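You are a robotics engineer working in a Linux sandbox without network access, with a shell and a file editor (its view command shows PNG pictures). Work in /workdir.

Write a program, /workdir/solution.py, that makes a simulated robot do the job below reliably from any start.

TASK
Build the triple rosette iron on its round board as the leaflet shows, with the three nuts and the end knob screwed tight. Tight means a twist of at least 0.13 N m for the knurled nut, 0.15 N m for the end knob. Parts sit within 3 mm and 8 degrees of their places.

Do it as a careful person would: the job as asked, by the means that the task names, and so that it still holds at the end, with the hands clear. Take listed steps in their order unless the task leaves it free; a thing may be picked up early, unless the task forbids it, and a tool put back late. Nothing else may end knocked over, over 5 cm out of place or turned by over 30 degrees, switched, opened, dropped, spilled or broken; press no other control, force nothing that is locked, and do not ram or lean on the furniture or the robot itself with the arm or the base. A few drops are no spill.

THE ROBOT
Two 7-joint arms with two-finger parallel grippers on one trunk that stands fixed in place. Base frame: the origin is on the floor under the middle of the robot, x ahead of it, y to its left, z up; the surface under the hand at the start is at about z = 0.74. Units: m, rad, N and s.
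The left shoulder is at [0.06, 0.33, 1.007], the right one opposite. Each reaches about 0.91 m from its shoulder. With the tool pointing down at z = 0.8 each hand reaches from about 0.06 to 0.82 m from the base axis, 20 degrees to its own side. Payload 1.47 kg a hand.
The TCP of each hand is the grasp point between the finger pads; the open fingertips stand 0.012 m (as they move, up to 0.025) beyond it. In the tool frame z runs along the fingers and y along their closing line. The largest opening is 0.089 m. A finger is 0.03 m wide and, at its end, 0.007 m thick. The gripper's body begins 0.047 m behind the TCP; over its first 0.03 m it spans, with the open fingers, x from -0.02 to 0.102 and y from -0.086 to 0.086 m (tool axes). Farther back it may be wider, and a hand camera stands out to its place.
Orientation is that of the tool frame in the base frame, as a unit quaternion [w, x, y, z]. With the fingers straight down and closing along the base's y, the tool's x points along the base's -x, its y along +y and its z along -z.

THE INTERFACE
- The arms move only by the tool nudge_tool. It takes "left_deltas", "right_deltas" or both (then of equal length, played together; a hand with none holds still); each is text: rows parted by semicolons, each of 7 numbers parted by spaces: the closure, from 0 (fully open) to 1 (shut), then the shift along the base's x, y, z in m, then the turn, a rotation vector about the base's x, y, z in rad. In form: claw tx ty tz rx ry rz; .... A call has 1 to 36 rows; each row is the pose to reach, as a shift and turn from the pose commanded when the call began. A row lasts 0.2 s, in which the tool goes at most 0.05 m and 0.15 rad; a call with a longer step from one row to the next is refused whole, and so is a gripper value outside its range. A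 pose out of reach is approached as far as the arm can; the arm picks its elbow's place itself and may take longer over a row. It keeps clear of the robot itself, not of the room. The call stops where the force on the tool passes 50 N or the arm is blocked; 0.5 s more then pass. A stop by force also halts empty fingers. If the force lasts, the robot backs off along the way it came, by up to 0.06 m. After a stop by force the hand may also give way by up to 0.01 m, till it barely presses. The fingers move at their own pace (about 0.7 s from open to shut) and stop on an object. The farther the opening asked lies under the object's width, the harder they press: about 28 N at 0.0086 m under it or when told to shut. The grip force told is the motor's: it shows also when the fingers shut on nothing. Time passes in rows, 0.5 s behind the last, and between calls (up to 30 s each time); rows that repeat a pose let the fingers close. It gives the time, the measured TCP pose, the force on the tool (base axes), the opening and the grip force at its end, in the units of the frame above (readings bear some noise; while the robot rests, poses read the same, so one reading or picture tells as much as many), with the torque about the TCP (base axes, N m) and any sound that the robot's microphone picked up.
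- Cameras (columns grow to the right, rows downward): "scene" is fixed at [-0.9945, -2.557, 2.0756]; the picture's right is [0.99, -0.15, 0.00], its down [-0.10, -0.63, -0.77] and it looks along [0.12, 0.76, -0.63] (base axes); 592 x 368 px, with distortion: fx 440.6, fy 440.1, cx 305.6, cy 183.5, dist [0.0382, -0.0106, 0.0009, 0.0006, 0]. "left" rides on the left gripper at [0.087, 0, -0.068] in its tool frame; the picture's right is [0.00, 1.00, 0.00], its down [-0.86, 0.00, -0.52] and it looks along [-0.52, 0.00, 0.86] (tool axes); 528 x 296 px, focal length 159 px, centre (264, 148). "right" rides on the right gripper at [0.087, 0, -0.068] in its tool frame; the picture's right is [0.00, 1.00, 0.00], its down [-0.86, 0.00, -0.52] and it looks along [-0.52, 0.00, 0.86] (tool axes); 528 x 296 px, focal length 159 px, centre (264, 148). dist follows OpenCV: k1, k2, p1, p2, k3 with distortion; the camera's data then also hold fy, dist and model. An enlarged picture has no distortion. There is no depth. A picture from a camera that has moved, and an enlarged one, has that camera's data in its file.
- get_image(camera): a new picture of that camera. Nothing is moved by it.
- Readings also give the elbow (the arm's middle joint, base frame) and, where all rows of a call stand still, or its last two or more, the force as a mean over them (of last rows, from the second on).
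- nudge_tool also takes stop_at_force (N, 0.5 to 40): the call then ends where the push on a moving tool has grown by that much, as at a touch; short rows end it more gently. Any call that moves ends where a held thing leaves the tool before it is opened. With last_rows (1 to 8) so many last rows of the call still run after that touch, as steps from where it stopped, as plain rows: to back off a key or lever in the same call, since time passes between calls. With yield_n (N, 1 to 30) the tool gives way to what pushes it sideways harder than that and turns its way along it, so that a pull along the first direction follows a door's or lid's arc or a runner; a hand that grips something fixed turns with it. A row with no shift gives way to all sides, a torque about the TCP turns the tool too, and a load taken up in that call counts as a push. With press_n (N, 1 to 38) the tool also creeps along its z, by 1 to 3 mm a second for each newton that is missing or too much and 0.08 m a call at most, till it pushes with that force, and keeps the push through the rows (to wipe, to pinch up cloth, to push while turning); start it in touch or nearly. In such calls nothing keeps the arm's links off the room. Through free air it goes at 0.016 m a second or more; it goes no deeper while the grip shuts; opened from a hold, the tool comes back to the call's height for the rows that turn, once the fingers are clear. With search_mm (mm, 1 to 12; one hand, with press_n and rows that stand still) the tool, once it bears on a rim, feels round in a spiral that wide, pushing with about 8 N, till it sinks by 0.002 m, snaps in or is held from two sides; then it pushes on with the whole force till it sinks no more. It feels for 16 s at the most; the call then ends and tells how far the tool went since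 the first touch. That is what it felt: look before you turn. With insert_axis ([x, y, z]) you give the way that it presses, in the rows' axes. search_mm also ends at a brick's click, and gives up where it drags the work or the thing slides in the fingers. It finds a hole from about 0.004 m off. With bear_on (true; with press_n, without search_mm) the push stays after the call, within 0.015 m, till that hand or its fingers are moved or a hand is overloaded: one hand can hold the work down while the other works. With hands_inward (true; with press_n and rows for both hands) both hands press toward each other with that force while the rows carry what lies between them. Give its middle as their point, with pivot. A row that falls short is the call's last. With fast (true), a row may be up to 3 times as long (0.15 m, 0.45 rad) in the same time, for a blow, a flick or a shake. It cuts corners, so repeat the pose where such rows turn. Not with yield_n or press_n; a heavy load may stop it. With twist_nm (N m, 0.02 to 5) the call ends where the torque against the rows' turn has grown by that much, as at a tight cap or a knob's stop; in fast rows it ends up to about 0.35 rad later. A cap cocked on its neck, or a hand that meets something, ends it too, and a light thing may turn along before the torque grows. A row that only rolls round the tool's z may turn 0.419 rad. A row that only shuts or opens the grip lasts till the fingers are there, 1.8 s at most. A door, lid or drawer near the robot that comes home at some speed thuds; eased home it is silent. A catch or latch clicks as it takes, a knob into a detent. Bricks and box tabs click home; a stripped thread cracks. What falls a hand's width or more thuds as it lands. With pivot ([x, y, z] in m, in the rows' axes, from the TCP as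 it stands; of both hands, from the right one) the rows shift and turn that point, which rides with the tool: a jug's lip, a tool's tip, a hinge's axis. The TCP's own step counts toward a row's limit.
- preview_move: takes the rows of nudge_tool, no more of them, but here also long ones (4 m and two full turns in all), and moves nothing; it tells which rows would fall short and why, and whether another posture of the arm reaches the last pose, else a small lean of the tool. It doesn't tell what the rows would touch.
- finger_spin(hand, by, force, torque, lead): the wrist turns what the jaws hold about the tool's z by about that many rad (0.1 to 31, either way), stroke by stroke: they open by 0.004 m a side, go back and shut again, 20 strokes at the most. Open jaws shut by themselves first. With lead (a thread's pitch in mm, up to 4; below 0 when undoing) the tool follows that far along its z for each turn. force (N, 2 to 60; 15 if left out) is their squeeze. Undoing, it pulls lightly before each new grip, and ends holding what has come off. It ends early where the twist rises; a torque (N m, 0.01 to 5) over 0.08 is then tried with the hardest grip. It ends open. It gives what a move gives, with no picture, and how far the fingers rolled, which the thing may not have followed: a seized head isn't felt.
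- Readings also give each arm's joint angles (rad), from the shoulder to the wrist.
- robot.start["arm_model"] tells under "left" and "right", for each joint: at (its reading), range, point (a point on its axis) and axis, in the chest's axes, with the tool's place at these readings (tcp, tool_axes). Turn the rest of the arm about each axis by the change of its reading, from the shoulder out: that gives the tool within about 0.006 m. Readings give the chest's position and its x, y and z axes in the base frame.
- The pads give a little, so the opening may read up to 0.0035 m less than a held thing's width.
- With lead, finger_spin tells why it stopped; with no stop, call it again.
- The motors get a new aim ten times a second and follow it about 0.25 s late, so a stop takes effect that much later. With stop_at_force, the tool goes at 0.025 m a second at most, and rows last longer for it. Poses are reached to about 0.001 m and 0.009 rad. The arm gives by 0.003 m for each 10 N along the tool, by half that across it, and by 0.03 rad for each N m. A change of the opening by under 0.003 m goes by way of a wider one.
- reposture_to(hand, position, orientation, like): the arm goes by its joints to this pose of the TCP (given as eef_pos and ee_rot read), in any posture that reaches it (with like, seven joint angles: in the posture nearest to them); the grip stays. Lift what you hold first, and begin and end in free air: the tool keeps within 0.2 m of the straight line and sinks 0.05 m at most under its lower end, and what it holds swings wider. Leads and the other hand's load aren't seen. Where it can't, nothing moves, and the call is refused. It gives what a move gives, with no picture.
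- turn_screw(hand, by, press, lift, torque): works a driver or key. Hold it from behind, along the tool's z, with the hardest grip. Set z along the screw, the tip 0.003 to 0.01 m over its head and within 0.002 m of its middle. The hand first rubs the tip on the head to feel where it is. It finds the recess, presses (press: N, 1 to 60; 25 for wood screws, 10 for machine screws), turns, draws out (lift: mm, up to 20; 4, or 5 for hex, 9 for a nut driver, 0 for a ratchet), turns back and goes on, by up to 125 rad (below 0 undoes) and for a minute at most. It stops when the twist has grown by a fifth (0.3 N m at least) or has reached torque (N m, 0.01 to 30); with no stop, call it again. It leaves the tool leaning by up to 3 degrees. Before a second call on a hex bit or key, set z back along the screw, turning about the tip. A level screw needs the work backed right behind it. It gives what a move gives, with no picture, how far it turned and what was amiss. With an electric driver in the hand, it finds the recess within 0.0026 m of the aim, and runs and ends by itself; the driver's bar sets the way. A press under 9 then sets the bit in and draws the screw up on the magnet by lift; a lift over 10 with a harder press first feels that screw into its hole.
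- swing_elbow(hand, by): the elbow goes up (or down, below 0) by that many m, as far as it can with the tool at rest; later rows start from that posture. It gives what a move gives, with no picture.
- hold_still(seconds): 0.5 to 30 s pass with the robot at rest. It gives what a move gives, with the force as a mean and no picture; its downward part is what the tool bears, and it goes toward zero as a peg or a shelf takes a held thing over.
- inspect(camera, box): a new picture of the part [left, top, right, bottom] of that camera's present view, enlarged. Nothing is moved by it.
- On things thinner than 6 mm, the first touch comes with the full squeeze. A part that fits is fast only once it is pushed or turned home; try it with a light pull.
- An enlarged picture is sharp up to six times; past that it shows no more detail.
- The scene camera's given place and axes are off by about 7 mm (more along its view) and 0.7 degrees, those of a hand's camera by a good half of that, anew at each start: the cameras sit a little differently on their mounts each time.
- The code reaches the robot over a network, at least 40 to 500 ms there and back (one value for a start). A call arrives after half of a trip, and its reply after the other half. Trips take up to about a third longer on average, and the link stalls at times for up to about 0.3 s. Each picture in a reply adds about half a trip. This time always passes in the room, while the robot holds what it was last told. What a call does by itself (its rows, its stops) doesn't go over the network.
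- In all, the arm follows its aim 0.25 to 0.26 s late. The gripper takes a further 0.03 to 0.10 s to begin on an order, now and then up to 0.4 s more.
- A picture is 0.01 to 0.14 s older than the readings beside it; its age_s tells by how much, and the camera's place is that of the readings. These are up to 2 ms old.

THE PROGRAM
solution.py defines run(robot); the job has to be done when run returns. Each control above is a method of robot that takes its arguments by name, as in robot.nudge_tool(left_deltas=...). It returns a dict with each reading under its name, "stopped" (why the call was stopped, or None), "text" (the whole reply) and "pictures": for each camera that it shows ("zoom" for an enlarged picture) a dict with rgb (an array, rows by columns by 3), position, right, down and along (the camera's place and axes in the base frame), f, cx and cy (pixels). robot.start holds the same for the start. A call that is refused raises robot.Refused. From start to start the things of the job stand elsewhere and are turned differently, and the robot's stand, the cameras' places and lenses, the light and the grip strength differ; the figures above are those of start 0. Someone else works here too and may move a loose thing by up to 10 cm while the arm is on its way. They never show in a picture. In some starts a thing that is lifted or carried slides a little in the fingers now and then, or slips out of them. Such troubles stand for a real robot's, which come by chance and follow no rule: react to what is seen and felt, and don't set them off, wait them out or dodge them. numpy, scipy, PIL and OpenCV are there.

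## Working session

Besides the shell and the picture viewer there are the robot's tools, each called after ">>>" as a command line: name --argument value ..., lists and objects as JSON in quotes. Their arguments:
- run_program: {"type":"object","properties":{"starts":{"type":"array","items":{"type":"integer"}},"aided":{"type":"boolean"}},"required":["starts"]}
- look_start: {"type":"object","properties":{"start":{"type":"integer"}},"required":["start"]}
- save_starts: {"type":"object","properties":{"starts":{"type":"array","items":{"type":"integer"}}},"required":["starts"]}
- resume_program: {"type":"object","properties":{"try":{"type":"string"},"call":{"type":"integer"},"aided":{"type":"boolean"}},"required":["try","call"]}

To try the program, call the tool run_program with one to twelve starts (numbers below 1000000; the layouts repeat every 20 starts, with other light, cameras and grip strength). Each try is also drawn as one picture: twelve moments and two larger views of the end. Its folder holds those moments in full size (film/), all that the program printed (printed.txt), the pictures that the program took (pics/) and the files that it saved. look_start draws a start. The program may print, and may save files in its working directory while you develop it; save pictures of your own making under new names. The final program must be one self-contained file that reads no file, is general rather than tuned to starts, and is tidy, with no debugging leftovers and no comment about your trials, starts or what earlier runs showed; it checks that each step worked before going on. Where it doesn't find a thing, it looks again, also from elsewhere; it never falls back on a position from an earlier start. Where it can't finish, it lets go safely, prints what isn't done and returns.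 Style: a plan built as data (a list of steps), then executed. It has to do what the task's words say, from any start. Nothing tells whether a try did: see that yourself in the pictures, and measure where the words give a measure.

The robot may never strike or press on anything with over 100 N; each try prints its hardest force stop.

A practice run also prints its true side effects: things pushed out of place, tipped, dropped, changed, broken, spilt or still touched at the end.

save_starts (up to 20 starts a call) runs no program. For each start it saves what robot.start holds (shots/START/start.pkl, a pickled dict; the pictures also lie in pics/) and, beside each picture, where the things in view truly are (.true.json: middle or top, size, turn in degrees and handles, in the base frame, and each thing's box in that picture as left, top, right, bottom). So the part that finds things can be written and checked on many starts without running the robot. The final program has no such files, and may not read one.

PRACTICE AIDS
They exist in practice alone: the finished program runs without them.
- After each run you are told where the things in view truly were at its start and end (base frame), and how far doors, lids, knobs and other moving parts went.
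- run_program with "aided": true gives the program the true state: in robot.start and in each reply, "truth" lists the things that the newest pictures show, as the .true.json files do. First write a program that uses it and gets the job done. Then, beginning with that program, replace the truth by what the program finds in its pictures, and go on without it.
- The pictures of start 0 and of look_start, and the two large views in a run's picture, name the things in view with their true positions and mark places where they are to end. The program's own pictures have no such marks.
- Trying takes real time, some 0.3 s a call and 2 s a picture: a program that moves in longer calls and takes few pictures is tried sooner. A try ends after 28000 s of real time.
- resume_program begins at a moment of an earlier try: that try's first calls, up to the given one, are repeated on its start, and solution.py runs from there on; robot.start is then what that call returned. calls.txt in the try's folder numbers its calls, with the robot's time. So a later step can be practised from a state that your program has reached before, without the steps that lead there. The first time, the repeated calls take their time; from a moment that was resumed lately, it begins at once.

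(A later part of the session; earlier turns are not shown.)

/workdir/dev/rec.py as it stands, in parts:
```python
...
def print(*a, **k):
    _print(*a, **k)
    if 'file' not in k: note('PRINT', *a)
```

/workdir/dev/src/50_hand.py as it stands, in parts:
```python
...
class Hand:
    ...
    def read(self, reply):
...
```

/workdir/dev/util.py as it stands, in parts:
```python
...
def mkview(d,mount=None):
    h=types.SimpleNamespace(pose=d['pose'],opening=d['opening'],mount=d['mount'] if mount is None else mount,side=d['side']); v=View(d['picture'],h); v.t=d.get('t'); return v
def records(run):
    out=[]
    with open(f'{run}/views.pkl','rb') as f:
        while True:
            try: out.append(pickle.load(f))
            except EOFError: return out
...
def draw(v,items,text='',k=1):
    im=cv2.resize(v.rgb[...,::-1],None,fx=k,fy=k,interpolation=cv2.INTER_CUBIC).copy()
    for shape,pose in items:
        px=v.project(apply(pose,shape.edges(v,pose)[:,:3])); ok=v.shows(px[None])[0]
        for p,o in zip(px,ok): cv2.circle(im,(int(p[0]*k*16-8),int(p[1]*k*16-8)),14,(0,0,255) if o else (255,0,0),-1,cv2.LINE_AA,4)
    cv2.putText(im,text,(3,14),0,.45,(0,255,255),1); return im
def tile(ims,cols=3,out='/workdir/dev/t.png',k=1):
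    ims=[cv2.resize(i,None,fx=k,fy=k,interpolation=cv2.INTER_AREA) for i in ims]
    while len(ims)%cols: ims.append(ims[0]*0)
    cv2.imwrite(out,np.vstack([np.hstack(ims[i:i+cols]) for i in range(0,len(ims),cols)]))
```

>>> run_program --starts '[140,142,145,147,152,154]' --aided true

```text
start 140: the program ran to its end; ended at 544 s after 247 calls; force stops 0; side effects: none; picture: runs/025_start140/film.png
truly, at the start (base frame, m): rosette board middle [0.582, 0.015, 0.754], turned -92.0 degrees; heart batter mould middle [0.614, 0.228, 0.759], turned 84.0 degrees; flower batter mould middle [0.561, 0.31, 0.759], turned -113.0 degrees; clover batter mould middle [0.491, 0.181, 0.759], turned 151.0 degrees; three-armed stem middle [0.62, -0.174, 0.812], turned -102.0 degrees; heat guard middle [0.625, -0.334, 0.747], turned 54.0 degrees; wooden grip middle [0.409, -0.039, 0.78], turned 14.0 degrees; knurled nut middle [0.599, 0.151, 0.747], turned 21.0 degrees; knurled nut middle [0.411, 0.037, 0.747], turned 20.0 degrees; knurled nut middle [0.483, -0.294, 0.747], turned 3.0 degrees; end knob middle [0.433, -0.241, 0.75], turned -153.0 degrees; piston rod middle [0.555, -0.408, 0.798], turned 90.0 degrees; pump spring middle [0.635, -0.41, 0.762], turned 90.0 degrees; thumb nut middle [0.53, 0.505, 0.75], turned 90.0 degrees
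truly, at the end (base frame, m): rosette board middle [0.582, 0.015, 0.754], turned -92.0 degrees; heart batter mould middle [0.601, 0.24, 0.759], turned 70.0 degrees; flower batter mould middle [0.554, 0.288, 0.759], turned -110.0 degrees; clover batter mould middle [0.45, 0.177, 0.759], turned 150.0 degrees; three-armed stem middle [0.418, -0.046, 0.812], turned -80.0 degrees; heat guard middle [0.625, -0.334, 0.747], turned 54.0 degrees; wooden grip middle [0.358, 0.008, 0.78], turned 6.0 degrees; knurled nut middle [0.568, 0.166, 0.747], turned 0.0 degrees; knurled nut middle [0.185, 0.019, 0.053], turned -56.0 degrees; knurled nut middle [0.431, -0.344, 0.75], turned 170.0 degrees; end knob middle [0.564, -0.236, 0.75], turned -86.0 degrees; guide bush middle [0.42, -0.59, 0.751], turned 90.0 degrees; wheel spacer middle [0.475, 0.57, 0.745], turned 134.0 degrees; thumb nut middle [0.53, 0.505, 0.75], turned 90.0 degrees; wheel spacer middle [0.475, 0.63, 0.745], turned 123.0 degrees; piston rod middle [0.555, -0.408, 0.798], turned 90.0 degrees

start 142: the program ran to its end; ended at 403 s after 232 calls; force stops 0; side effects: ri guard was dropped, not set down; ri clover was dropped, not set down; ri spider was dropped, not set down; picture: runs/025_start142/film.png
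truly, at the start (base frame, m): rosette board middle [0.541, -0.019, 0.754], turned -84.0 degrees; heart batter mould middle [0.339, 0.149, 0.759], turned -79.0 degrees; flower batter mould middle [0.448, 0.144, 0.759], turned -43.0 degrees; clover batter mould middle [0.461, 0.268, 0.759], turned -24.0 degrees; three-armed stem middle [0.593, -0.217, 0.812], turned -78.0 degrees; heat guard middle [0.362, -0.192, 0.747], turned -81.0 degrees; wooden grip middle [0.584, -0.385, 0.78], turned -134.0 degrees; knurled nut middle [0.278, -0.076, 0.747], turned 79.0 degrees; knurled nut middle [0.382, -0.041, 0.747], turned 96.0 degrees; knurled nut middle [0.477, -0.164, 0.747], turned -37.0 degrees; end knob middle [0.408, -0.391, 0.75], turned 178.0 degrees; piston rod middle [0.455, -0.458, 0.798], turned 90.0 degrees; pump spring middle [0.535, -0.46, 0.762], turned 90.0 degrees; pump body middle [0.545, -0.58, 0.806], turned -90.0 degrees; pump lid middle [0.435, -0.58, 0.751], turned -90.0 degrees; rosette iron leaflet middle [0.783, -0.097, 0.873], turned -90.0 degrees
truly, at the end (base frame, m): rosette board middle [0.541, -0.019, 0.754], turned -84.0 degrees; heart batter mould middle [0.374, 0.161, 0.759], turned -75.0 degrees; flower batter mould middle [0.446, 0.142, 0.759], turned -60.0 degrees; clover batter mould middle [0.495, 0.3, 0.759], turned -32.0 degrees; three-armed stem middle [0.601, -0.271, 0.812], turned -70.0 degrees; heat guard middle [0.343, -0.192, 0.747], turned -71.0 degrees; wooden grip middle [0.479, -0.386, 0.753], turned -122.0 degrees; knurled nut middle [0.366, -0.039, 0.747], turned 93.0 degrees; knurled nut middle [0.477, -0.164, 0.747], turned -37.0 degrees; end knob middle [0.408, -0.391, 0.75], turned 178.0 degrees; docker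 frame middle [0.5, 0.624, 0.842], turned -90.0 degrees; wheel spacer middle [0.375, 0.52, 0.745], turned 134.0 degrees; piston rod middle [0.455, -0.458, 0.798], turned 90.0 degrees; wheel spacer middle [0.375, 0.58, 0.745], turned 123.0 degrees; thumb nut middle [0.43, 0.455, 0.75], turned 90.0 degrees; guide bush middle [0.32, -0.64, 0.751], turned 90.0 degrees

start 145: the program ran to its end; ended at 540 s after 301 calls; force stops 0; side effects: none; picture: runs/025_start145/film.png
truly, at the start (base frame, m): rosette board middle [0.591, -0.107, 0.754], turned -91.0 degrees; heart batter mould middle [0.337, 0.005, 0.759], turned 6.0 degrees; flower batter mould middle [0.379, 0.12, 0.759], turned -126.0 degrees; clover batter mould middle [0.502, 0.085, 0.759], turned -108.0 degrees; three-armed stem middle [0.508, -0.332, 0.812], turned 96.0 degrees; heat guard middle [0.633, -0.318, 0.747], turned -1.0 degrees; wooden grip middle [0.393, -0.347, 0.78], turned -109.0 degrees; knurled nut middle [0.342, -0.059, 0.747], turned 127.0 degrees; knurled nut middle [0.459, -0.201, 0.747], turned 62.0 degrees; knurled nut middle [0.405, -0.109, 0.747], turned -12.0 degrees; end knob middle [0.399, -0.293, 0.75], turned 26.0 degrees; piston rod middle [0.505, -0.508, 0.798], turned 90.0 degrees; pump spring middle [0.585, -0.51, 0.762], turned 90.0 degrees; pump lid middle [0.485, -0.63, 0.751], turned -90.0 degrees; pump body middle [0.595, -0.63, 0.806], turned -90.0 degrees; guide bush middle [0.37, -0.69, 0.751], turned 90.0 degrees
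truly, at the end (base frame, m): rosette board middle [0.591, -0.107, 0.754], turned -91.0 degrees; heart batter mould middle [0.311, 0.036, 0.759], turned 0.0 degrees; flower batter mould middle [0.391, 0.161, 0.759], turned -126.0 degrees; clover batter mould middle [0.508, 0.046, 0.759], turned -105.0 degrees; three-armed stem middle [0.494, -0.237, 0.812], turned 137.0 degrees; heat guard middle [0.672, -0.386, 0.747], turned -3.0 degrees; wooden grip middle [0.355, -0.373, 0.753], turned -75.0 degrees; knurled nut middle [0.353, -0.073, 0.747], turned -93.0 degrees; knurled nut middle [0.433, -0.218, 0.751], turned -18.0 degrees; knurled nut middle [0.441, -0.119, 0.747], turned 1.0 degrees; end knob middle [0.367, -0.312, 0.75], turned 30.0 degrees; docker frame middle [0.55, 0.574, 0.842], turned -90.0 degrees; wheel spacer middle [0.425, 0.47, 0.745], turned 134.0 degrees; wheel spacer middle [0.425, 0.53, 0.745], turned 123.0 degrees; piston rod middle [0.505, -0.508, 0.798], turned 90.0 degrees; thumb nut middle [0.48, 0.405, 0.75], turned 90.0 degrees

start 147: the program ran to its end; ended at 532 s after 245 calls; force stops 0; side effects: none; picture: runs/025_start147/film.png
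truly, at the start (base frame, m): rosette board middle [0.454, -0.071, 0.754], turned 69.0 degrees; heart batter mould middle [0.625, 0.168, 0.759], turned -108.0 degrees; flower batter mould middle [0.513, 0.128, 0.759], turned 65.0 degrees; clover batter mould middle [0.332, 0.18, 0.759], turned -159.0 degrees; three-armed stem middle [0.477, -0.343, 0.812], turned 125.0 degrees; heat guard middle [0.311, -0.25, 0.747], turned -148.0 degrees; wooden grip middle [0.318, -0.415, 0.78], turned 170.0 degrees; knurled nut middle [0.295, -0.081, 0.747], turned 74.0 degrees; end knob middle [0.322, -0.332, 0.75], turned 104.0 degrees; piston rod middle [0.405, -0.508, 0.798], turned 90.0 degrees; pump spring middle [0.485, -0.51, 0.762], turned 90.0 degrees; rosette iron leaflet middle [0.749, -0.143, 0.873], turned -87.0 degrees; pump body middle [0.495, -0.63, 0.806], turned -90.0 degrees; pump lid middle [0.385, -0.63, 0.751], turned -90.0 degrees; guide bush middle [0.27, -0.69, 0.751], turned 90.0 degrees
truly, at the end (base frame, m): rosette board middle [0.454, -0.071, 0.754], turned 69.0 degrees; heart batter mould middle [0.646, 0.231, 0.752], turned -127.0 degrees; flower batter mould middle [0.576, 0.167, 0.759], turned 68.0 degrees; clover batter mould middle [0.37, 0.152, 0.759], turned -163.0 degrees; three-armed stem middle [0.421, -0.308, 0.812], turned 127.0 degrees; heat guard middle [0.298, -0.266, 0.747], turned -147.0 degrees; wooden grip middle [0.289, -0.423, 0.753], turned 161.0 degrees; end knob middle [0.322, -0.332, 0.75], turned 104.0 degrees; piston rod middle [0.405, -0.508, 0.798], turned 90.0 degrees; pump spring middle [0.485, -0.51, 0.762], turned 90.0 degrees; pump lid middle [0.385, -0.63, 0.751], turned -90.0 degrees; guide bush middle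 [0.27, -0.69, 0.751], turned 90.0 degrees; pump body middle [0.495, -0.63, 0.806], turned -90.0 degrees; docker frame middle [0.45, 0.574, 0.842], turned -90.0 degrees; thumb nut middle [0.38, 0.405, 0.75], turned 90.0 degrees; end bush middle [0.45, 0.405, 0.745], turned 101.0 degrees

start 152: the program ran to its end; ended at 441 s after 256 calls; force stops 0; side effects: ri nut2 on the floor; picture: runs/025_start152/film.png
truly, at the start (base frame, m): rosette board middle [0.511, 0.069, 0.754], turned -89.0 degrees; heart batter mould middle [0.5, 0.236, 0.759], turned 53.0 degrees; flower batter mould middle [0.381, 0.301, 0.759], turned 14.0 degrees; clover batter mould middle [0.554, 0.349, 0.759], turned -54.0 degrees; three-armed stem middle [0.584, -0.166, 0.812], turned -61.0 degrees; heat guard middle [0.354, -0.206, 0.747], turned 55.0 degrees; wooden grip middle [0.478, -0.186, 0.78], turned 171.0 degrees; knurled nut middle [0.38, 0.192, 0.747], turned -175.0 degrees; knurled nut middle [0.314, 0.042, 0.747], turned 71.0 degrees; knurled nut middle [0.349, -0.143, 0.747], turned -75.0 degrees; end knob middle [0.422, -0.296, 0.75], turned -173.0 degrees; piston rod middle [0.455, -0.358, 0.798], turned 90.0 degrees; pump spring middle [0.535, -0.36, 0.762], turned 90.0 degrees; rosette iron leaflet middle [0.799, 0.179, 0.873], turned -94.0 degrees; pump body middle [0.545, -0.48, 0.806], turned -90.0 degrees; pump lid middle [0.435, -0.48, 0.751], turned -90.0 degrees
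truly, at the end (base frame, m): rosette board middle [0.511, 0.069, 0.754], turned -89.0 degrees; heart batter mould middle [0.528, 0.245, 0.759], turned 60.0 degrees; flower batter mould middle [0.408, 0.339, 0.759], turned 19.0 degrees; clover batter mould middle [0.539, 0.336, 0.759], turned -51.0 degrees; three-armed stem middle [0.584, -0.167, 0.812], turned -61.0 degrees; heat guard middle [0.329, -0.167, 0.747], turned 48.0 degrees; wooden grip middle [0.469, -0.13, 0.78], turned 144.0 degrees; knurled nut middle [0.539, 0.135, 0.769], turned -58.0 degrees; knurled nut middle [0.253, 0.033, 0.747], turned 56.0 degrees; knurled nut middle [0.501, 0.037, 0.007], turned -53.0 degrees; end knob middle [0.422, -0.296, 0.75], turned -173.0 degrees; guide bush middle [0.32, -0.54, 0.751], turned 90.0 degrees; pump lid middle [0.435, -0.48, 0.751], turned -90.0 degrees; thumb nut middle [0.43, 0.555, 0.75], turned 90.0 degrees; wheel spacer middle [0.375, 0.62, 0.745], turned 134.0 degrees; piston rod middle [0.455, -0.358, 0.798], turned 90.0 degrees

start 154: the program ran to its end; ended at 331 s after 192 calls; force stops 0; side effects: ri nut0 on the floor; ri flower was dropped, not set down; ri spider was dropped, not set down; ri heart was dropped, not set down; picture: runs/025_start154/film.png
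truly, at the start (base frame, m): rosette board middle [0.523, -0.025, 0.754], turned -74.0 degrees; heart batter mould middle [0.34, 0.196, 0.759], turned 127.0 degrees; flower batter mould middle [0.553, 0.172, 0.759], turned -172.0 degrees; clover batter mould middle [0.465, 0.197, 0.759], turned 37.0 degrees; three-armed stem middle [0.614, -0.263, 0.812], turned -59.0 degrees; heat guard middle [0.399, -0.195, 0.747], turned -100.0 degrees; wooden grip middle [0.488, -0.191, 0.78], turned -65.0 degrees; knurled nut middle [0.308, -0.024, 0.747], turned -162.0 degrees; knurled nut middle [0.348, 0.049, 0.747], turned -116.0 degrees; knurled nut middle [0.405, -0.295, 0.747], turned 77.0 degrees; end knob middle [0.327, -0.354, 0.75], turned -56.0 degrees; piston rod middle [0.455, -0.458, 0.798], turned 90.0 degrees; pump spring middle [0.535, -0.46, 0.762], turned 90.0 degrees; pump body middle [0.545, -0.58, 0.806], turned -90.0 degrees; pump lid middle [0.435, -0.58, 0.751], turned -90.0 degrees; guide bush middle [0.32, -0.64, 0.751], turned 90.0 degrees
truly, at the end (base frame, m): rosette board middle [0.523, -0.025, 0.754], turned -74.0 degrees; heart batter mould middle [0.378, 0.228, 0.759], turned 139.0 degrees; flower batter mould middle [0.567, 0.188, 0.759], turned -178.0 degrees; clover batter mould middle [0.475, 0.145, 0.759], turned 35.0 degrees; three-armed stem middle [0.599, -0.239, 0.812], turned -61.0 degrees; heat guard middle [0.426, -0.228, 0.747], turned -96.0 degrees; wooden grip middle [0.488, -0.191, 0.78], turned -65.0 degrees; knurled nut middle [0.199, -0.166, 0.011], turned 137.0 degrees; knurled nut middle [0.348, 0.049, 0.747], turned -116.0 degrees; knurled nut middle [0.402, -0.352, 0.747], turned -75.0 degrees; end knob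 middle [0.327, -0.354, 0.75], turned -56.0 degrees; docker frame middle [0.5, 0.624, 0.842], turned -90.0 degrees; wheel spacer middle [0.375, 0.52, 0.745], turned 134.0 degrees; piston rod middle [0.455, -0.458, 0.798], turned 90.0 degrees; wheel spacer middle [0.375, 0.58, 0.745], turned 123.0 degrees; thumb nut middle [0.43, 0.455, 0.75], turned 90.0 degrees
```

```bash
cd /workdir/runs; grep -h "DROP\|TROUBLE\|NOT FOUND\|LOST" 025_*/log.txt | cut -d' ' -f3- | sed 's/np.float64//; s/heat guard/guard/; s/ mould//; s/wooden //; s/end knob/knob/' | sort -k2,2 -k4,4n -k6,6n | cut -c1-120
```

```text
NOT FOUND
NOT FOUND
NOT FOUND
NOT FOUND
NOT FOUND
NOT FOUND
NOT FOUND
NOT FOUND
NOT FOUND
NOT FOUND
DROP clover h 0.04 v 0.06 view 60 ((0.021), [0.539, 0.336, 0.759], 'tilt', 0, -51.0)
DROP clover h 0.04 v 0.06 view 68 ((0.04), [0.508, 0.046, 0.759], 'tilt', 0, -105.0)
DROP clover h 0.04 v 0.12 view 49 ((0.053), [0.475, 0.145, 0.759], 'tilt', 0, 35.0)
DROP clover h 0.04 v 0.12 view 63 ((0.047), [0.37, 0.152, 0.759], 'tilt', 0, -163.0)
DROP clover h 0.12 v 0.12 view 67 ((0.041), [0.45, 0.177, 0.759], 'tilt', 0, 150.0)
DROP clover h 0.18 v 0.2 view 53 ((0.047), [0.495, 0.3, 0.759], 'tilt', 0, -32.0)
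DROP flower h 0.04 v 0.06 view 63 ((0.023), [0.554, 0.288, 0.759], 'tilt', 0, -110.0)
DROP flower h 0.04 v 0.12 view 64 ((0.043), [0.391, 0.161, 0.759], 'tilt', 0, -126.0)
DROP flower h 0.04 v 0.2 view 59 ((0.075), [0.576, 0.167, 0.759], 'tilt', 0, 68.0)
DROP flower h 0.08 v 0.06 view 49 ((0.002), [0.446, 0.142, 0.759], 'tilt', 0, -60.0)
DROP flower h 0.12 v 0.2 view 56 ((0.048), [0.408, 0.339, 0.759], 'tilt', 0, 19.0)
DROP flower h 0.18 v 0.06 view 45 ((0.021), [0.567, 0.188, 0.759], 'tilt', 0, -178.0)
DROP grip h 0.08 v 0.06 view 71 ((0.021), [0.5, -0.176, 0.78], 'tilt', 0, 162.0)
DROP grip h 0.08 v 0.2 view 74 ((0.029), [0.289, -0.423, 0.753], 'tilt', 88, 161.0)
DROP grip h 0.08 v 0.2 view 75 ((0.056), [0.469, -0.13, 0.78], 'tilt', 0, 144.0)
DROP grip h 0.18 v 0.06 view 87 ((0.046), [0.355, -0.373, 0.753], 'tilt', 88, -75.0)
DROP grip h 0.18 v 0.12 view 67 ((0.027), [0.499, -0.198, 0.78], 'tilt', 0, 172.0)
DROP grip h 0.18 v 0.2 view 68 ((0.106), [0.479, -0.386, 0.753], 'tilt', 88, -122.0)
DROP guard h 0.04 v 0.12 view 37 ((0.042), [0.426, -0.228, 0.747], 'tilt', 0, -96.0)
DROP guard h 0.08 v 0.12 view 48 ((0.046), [0.329, -0.167, 0.747], 'tilt', 0, 48.0)
DROP guard h 0.08 v 0.2 view 53 ((0.078), [0.672, -0.386, 0.747], 'tilt', 0, -3.0)
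DROP guard h 0.12 v 0.06 view 41 ((0.019), [0.343, -0.192, 0.747], 'tilt', 0, -71.0)
DROP guard h 0.18 v 0.06 view 48 ((0.021), [0.298, -0.266, 0.747], 'tilt', 0, -147.0)
DROP heart h 0.08 v 0.12 view 45 ((0.035), [0.374, 0.16, 0.759], 'tilt', 0, -75.0)
DROP heart h 0.08 v 0.12 view 57 ((0.038), [0.311, 0.036, 0.759], 'tilt', 0, 0.0)
DROP heart h 0.08 v 0.2 view 59 ((0.016), [0.601, 0.24, 0.759], 'tilt', 0, 70.0)
DROP heart h 0.18 v 0.12 view 52 ((0.032), [0.528, 0.245, 0.759], 'tilt', 0, 60.0)
DROP heart h 0.18 v 0.2 view 41 ((0.053), [0.378, 0.228, 0.759], 'tilt', 0, 139.0)
DROP heart h 0.18 v 0.2 view 52 ((0.062), [0.641, 0.226, 0.752], 'tilt', 131, -144.0)
DROP knob h 0.12 v 0.06 view 48 ((0.011), [0.443, -0.242, 0.75], 'tilt', 0, -159.0)
DROP knob h 0.12 v 0.12 view 48 ((0.037), [0.367, -0.312, 0.75], 'tilt', 0, 30.0)
DROP knob h 0.18 v 0.2 view 52 ((0.123), [0.558, -0.201, 0.752], 'tilt', 163, -121.0)
DROP nut h 0.04 v 0.06 view 27 ((0.084), [0.348, 0.049, 0.747], 'tilt', 0, -116.0)
DROP nut h 0.04 v 0.06 view 34 ((0.017), [0.366, -0.039, 0.747], 'tilt', 0, 93.0)
DROP nut h 0.04 v 0.12 view 34 ((0.031), [0.433, -0.218, 0.751], 'tilt', 90, -18.0)
DROP nut h 0.04 v 0.12 view 41 ((0.037), [0.441, -0.119, 0.747], 'tilt', 0, 1.0)
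DROP nut h 0.04 v 0.2 view 41 ((0.225), [0.185, 0.019, 0.053], 'tilt', 0, -56.0)
DROP nut h 0.08 v 0.12 view 34 ((0.033), [0.568, 0.166, 0.747], 'tilt', 0, 0.0)
DROP nut h 0.08 v 0.2 view 27 ((0.069), [0.276, 0.069, 0.747], 'tilt', 0, -23.0)
DROP nut h 0.08 v 0.2 view 34 ((0.06), [0.253, 0.033, 0.747], 'tilt', 0, 56.0)
DROP nut h 0.12 v 0.12 view 27 ((0.036), [0.315, -0.035, 0.747], 'tilt', 180, -78.0)
DROP nut h 0.18 v 0.06 view 27 ((0.073), [0.431, -0.344, 0.75], 'tilt', 49, 170.0)
DROP nut h 0.18 v 0.06 view 27 ((0.235), [0.501, 0.037, 0.007], 'tilt', 180, -53.0)
DROP nut h 0.18 v 0.06 view 34 ((0.008), [0.257, -0.119, 0.747], 'tilt', 180, -121.0)
DROP nut h 0.18 v 0.12 view 27 ((0.081), [0.313, -0.149, 0.747], 'tilt', 180, -101.0)
DROP nut h 0.18 v 0.2 view 41 ((0.054), [0.257, -0.119, 0.747], 'tilt', 180, -121.0)
DROP nut h 0.18 v 0.2 view 41 ((0.169), [0.539, 0.135, 0.769], 'tilt', 180, -58.0)
LOST nut [ 0.4024 -0.2976  0.8593] 0.0133 stopped in row 7 (right hand): the held thing left the tool; the commanded pos
DROP stem h 0.04 v 0.12 view 72 ((0.052), [0.522, -0.278, 0.812], 'tilt', 0, 91.0)
DROP stem h 0.08 v 0.06 view 57 ((0.014), [0.582, -0.234, 0.812], 'tilt', 0, -79.0)
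DROP stem h 0.08 v 0.2 view 71 ((0.023), [0.592, -0.155, 0.818], 'tilt', 13, -59.0)
DROP stem h 0.12 v 0.12 view 53 ((0.05), [0.604, -0.219, 0.812], 'tilt', 0, -59.0)
DROP stem h 0.12 v 0.12 view 76 ((0.005), [0.533, -0.283, 0.812], 'tilt', 0, 131.0)
DROP stem h 0.12 v 0.2 view 67 ((0.072), [0.421, -0.308, 0.812], 'tilt', 0, 127.0)
DROP stem h 0.18 v 0.12 view 61 ((0.047), [0.601, -0.271, 0.812], 'tilt', 0, -70.0)
DROP stem h 0.18 v 0.2 view 80 ((0.061), [0.494, -0.237, 0.812], 'tilt', 0, 137.0)
LOST stem [ 0.5938 -0.2258  0.82  ] 0.0 stopped in row 5 (right hand): the held thing left the tool; the commanded pose 
TROUBLE the grip is not where it was
TROUBLE the knob is not where it was
TROUBLE the nut is not where it was
TROUBLE the stem is not where it was
```

```bash
cd /workdir/dev; cat > d1.py <<'E'
from util import *
import re
cases=[]
for run in sorted(glob.glob('../runs/025_*')):
    R=records(run); L=open(run+'/log.txt').read().split('\n')
    for k,l in enumerate(L):
        m=re.search(r"DROP (.*) h (\S+) v (\S+) view (\d+) \(.*?\), (\[.*?\]), 'tilt', (\d+), (\S+)\)",l)
        if m:
            i=int(m[4]); idx=[i]+[int(x.split()[-1]) for x in L[k+1:k+6] if 'lying view' in x][:3]
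            if len(idx)>1 and idx[1]!=i+1: idx=[i]
            cases.append(dict(run=run[-3:],name=m[1],centre=np.array(eval(m[5])),tilt=int(m[6]),yaw=float(m[7]),notfound='NOT FOUND' in L[k+1],recs=[{k:R[j][k] for k in('picture','pose','opening','mount','side','truth')} for j in idx]))
pickle.dump(cases,open('drops.pkl','wb'))
ims=[]
for c in cases:
    if c['name'] in('nut','end knob') and c['tilt']>5 and c['centre'][2]>.7 and len(c['recs'])>1:
        for r in c['recs'][1::2]: ims.append(draw(mkview(r),[],f"{c['run']} {c['name']} {c['tilt']}")[:,100:428])
tile(ims,5)
print([(c['run'],c['name'],c['centre'],c['tilt']) for c in cases if c['notfound']])
E
python d1.py
```

```text
[('140', 'nut', array([0.568, 0.166, 0.747]), 0), ('140', 'nut', array([0.185, 0.019, 0.053]), 0), ('142', 'nut', array([ 0.366, -0.039,  0.747]), 0), ('145', 'nut', array([ 0.441, -0.119,  0.747]), 0), ('145', 'heart mould', array([0.311, 0.036, 0.759]), 0), ('145', 'stem', array([ 0.494, -0.237,  0.812]), 0), ('147', 'nut', array([0.276, 0.069, 0.747]), 0), ('147', 'stem', array([ 0.421, -0.308,  0.812]), 0), ('152', 'nut', array([0.253, 0.033, 0.747]), 0), ('154', 'nut', array([0.348, 0.049, 0.747]), 0)]
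```

View /workdir/dev/t.png

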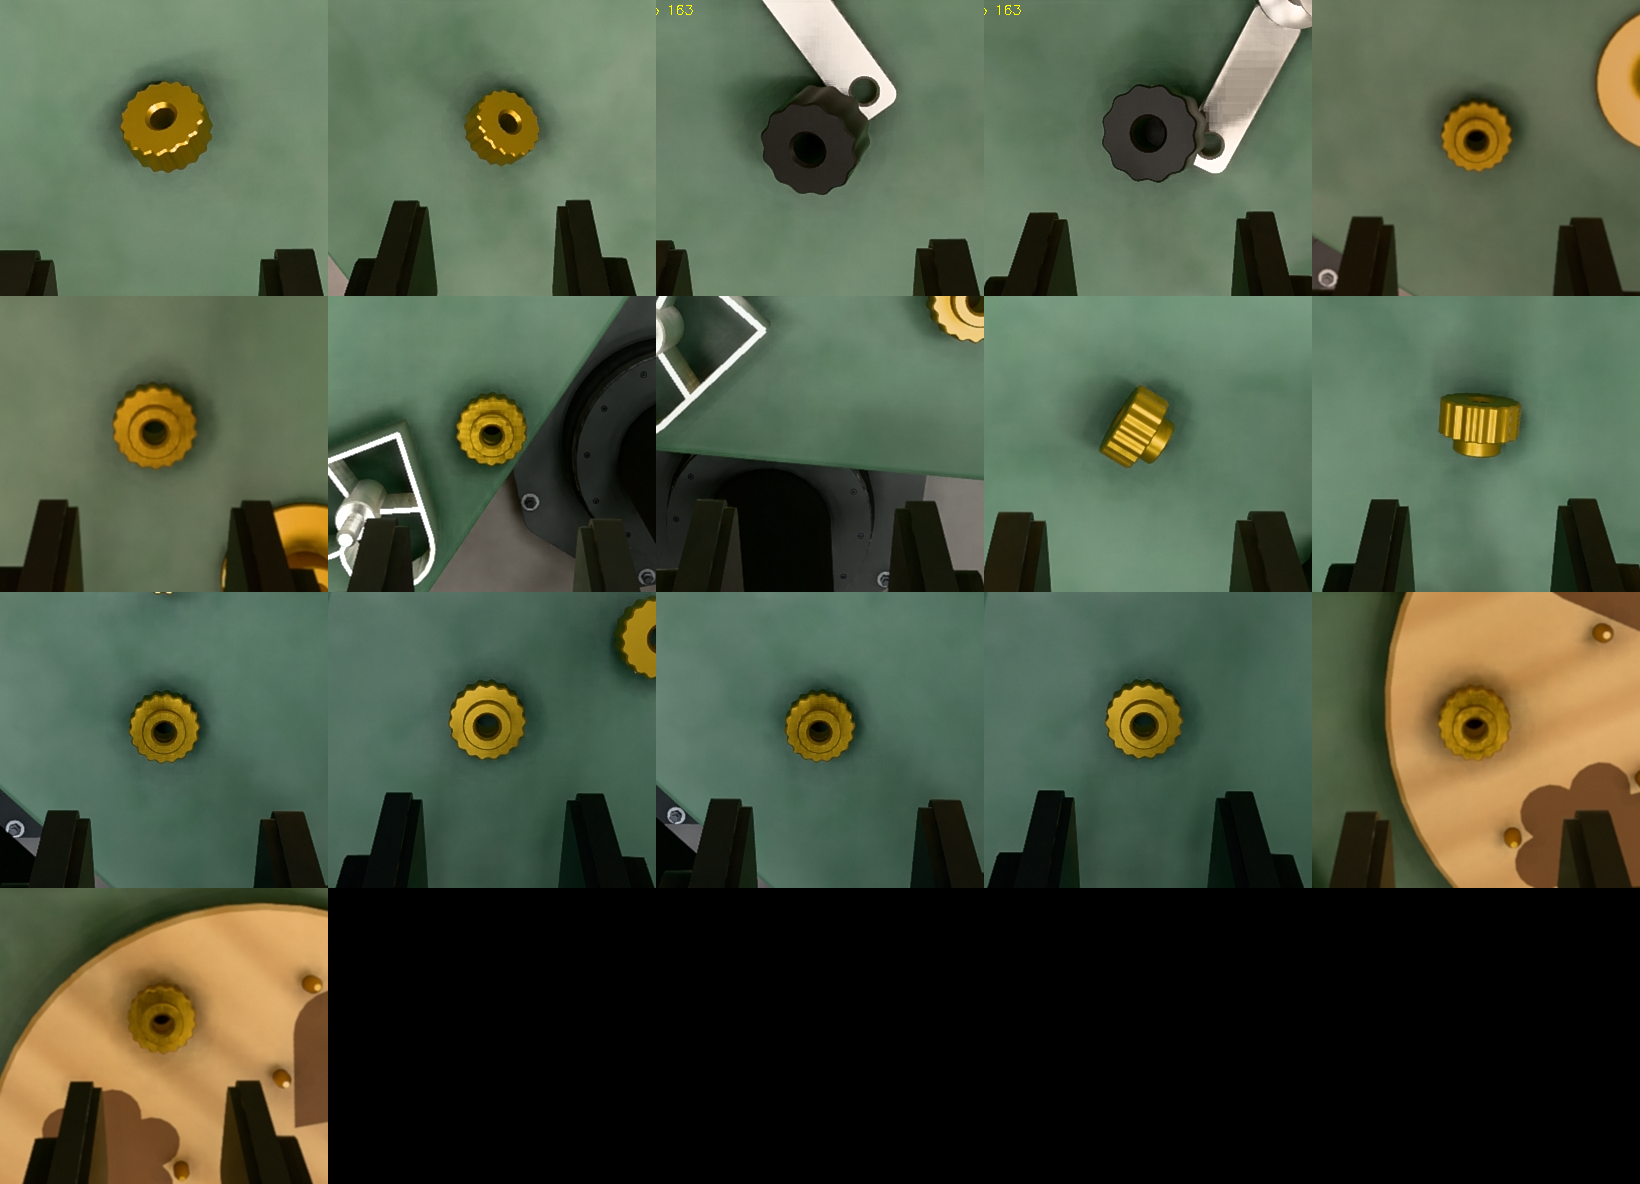

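```bash
cd /workdir; ls; wc -l dev/src/*.py; ls runs
```

```text
dev
pics
runs
shots
solution.py
start0
   98 dev/src/10_head.py
  132 dev/src/20_parts.py
   86 dev/src/30_view.py
  187 dev/src/35_track.py
  111 dev/src/40_scene.py
  187 dev/src/50_hand.py
   55 dev/src/55_strokes.py
  178 dev/src/60_bench.py
  353 dev/src/70_job.py
 1387 total
002_start1
003_start4
004_start4
005_start4
006_start4
007_start4
008_start1
008_start10
008_start2
009_start4
010_start4
011_start4
012_start4
013_start4
014_start4
015_start4
016_start4
017_start4
018_start4
019_start4
020_start4
021_start4
022_start100
022_start101
022_start102
022_start103
022_start104
022_start105
022_start106
022_start107
022_start108
022_start109
023_start110
023_start111
023_start112
023_start113
023_start114
023_start115
023_start116
023_start117
023_start118
023_start119
024_start120
024_start121
024_start122
024_start123
024_start124
024_start125
024_start127
024_start128
024_start130
024_start132
025_start140
025_start142
025_start145
025_start147
025_start152
025_start154
```

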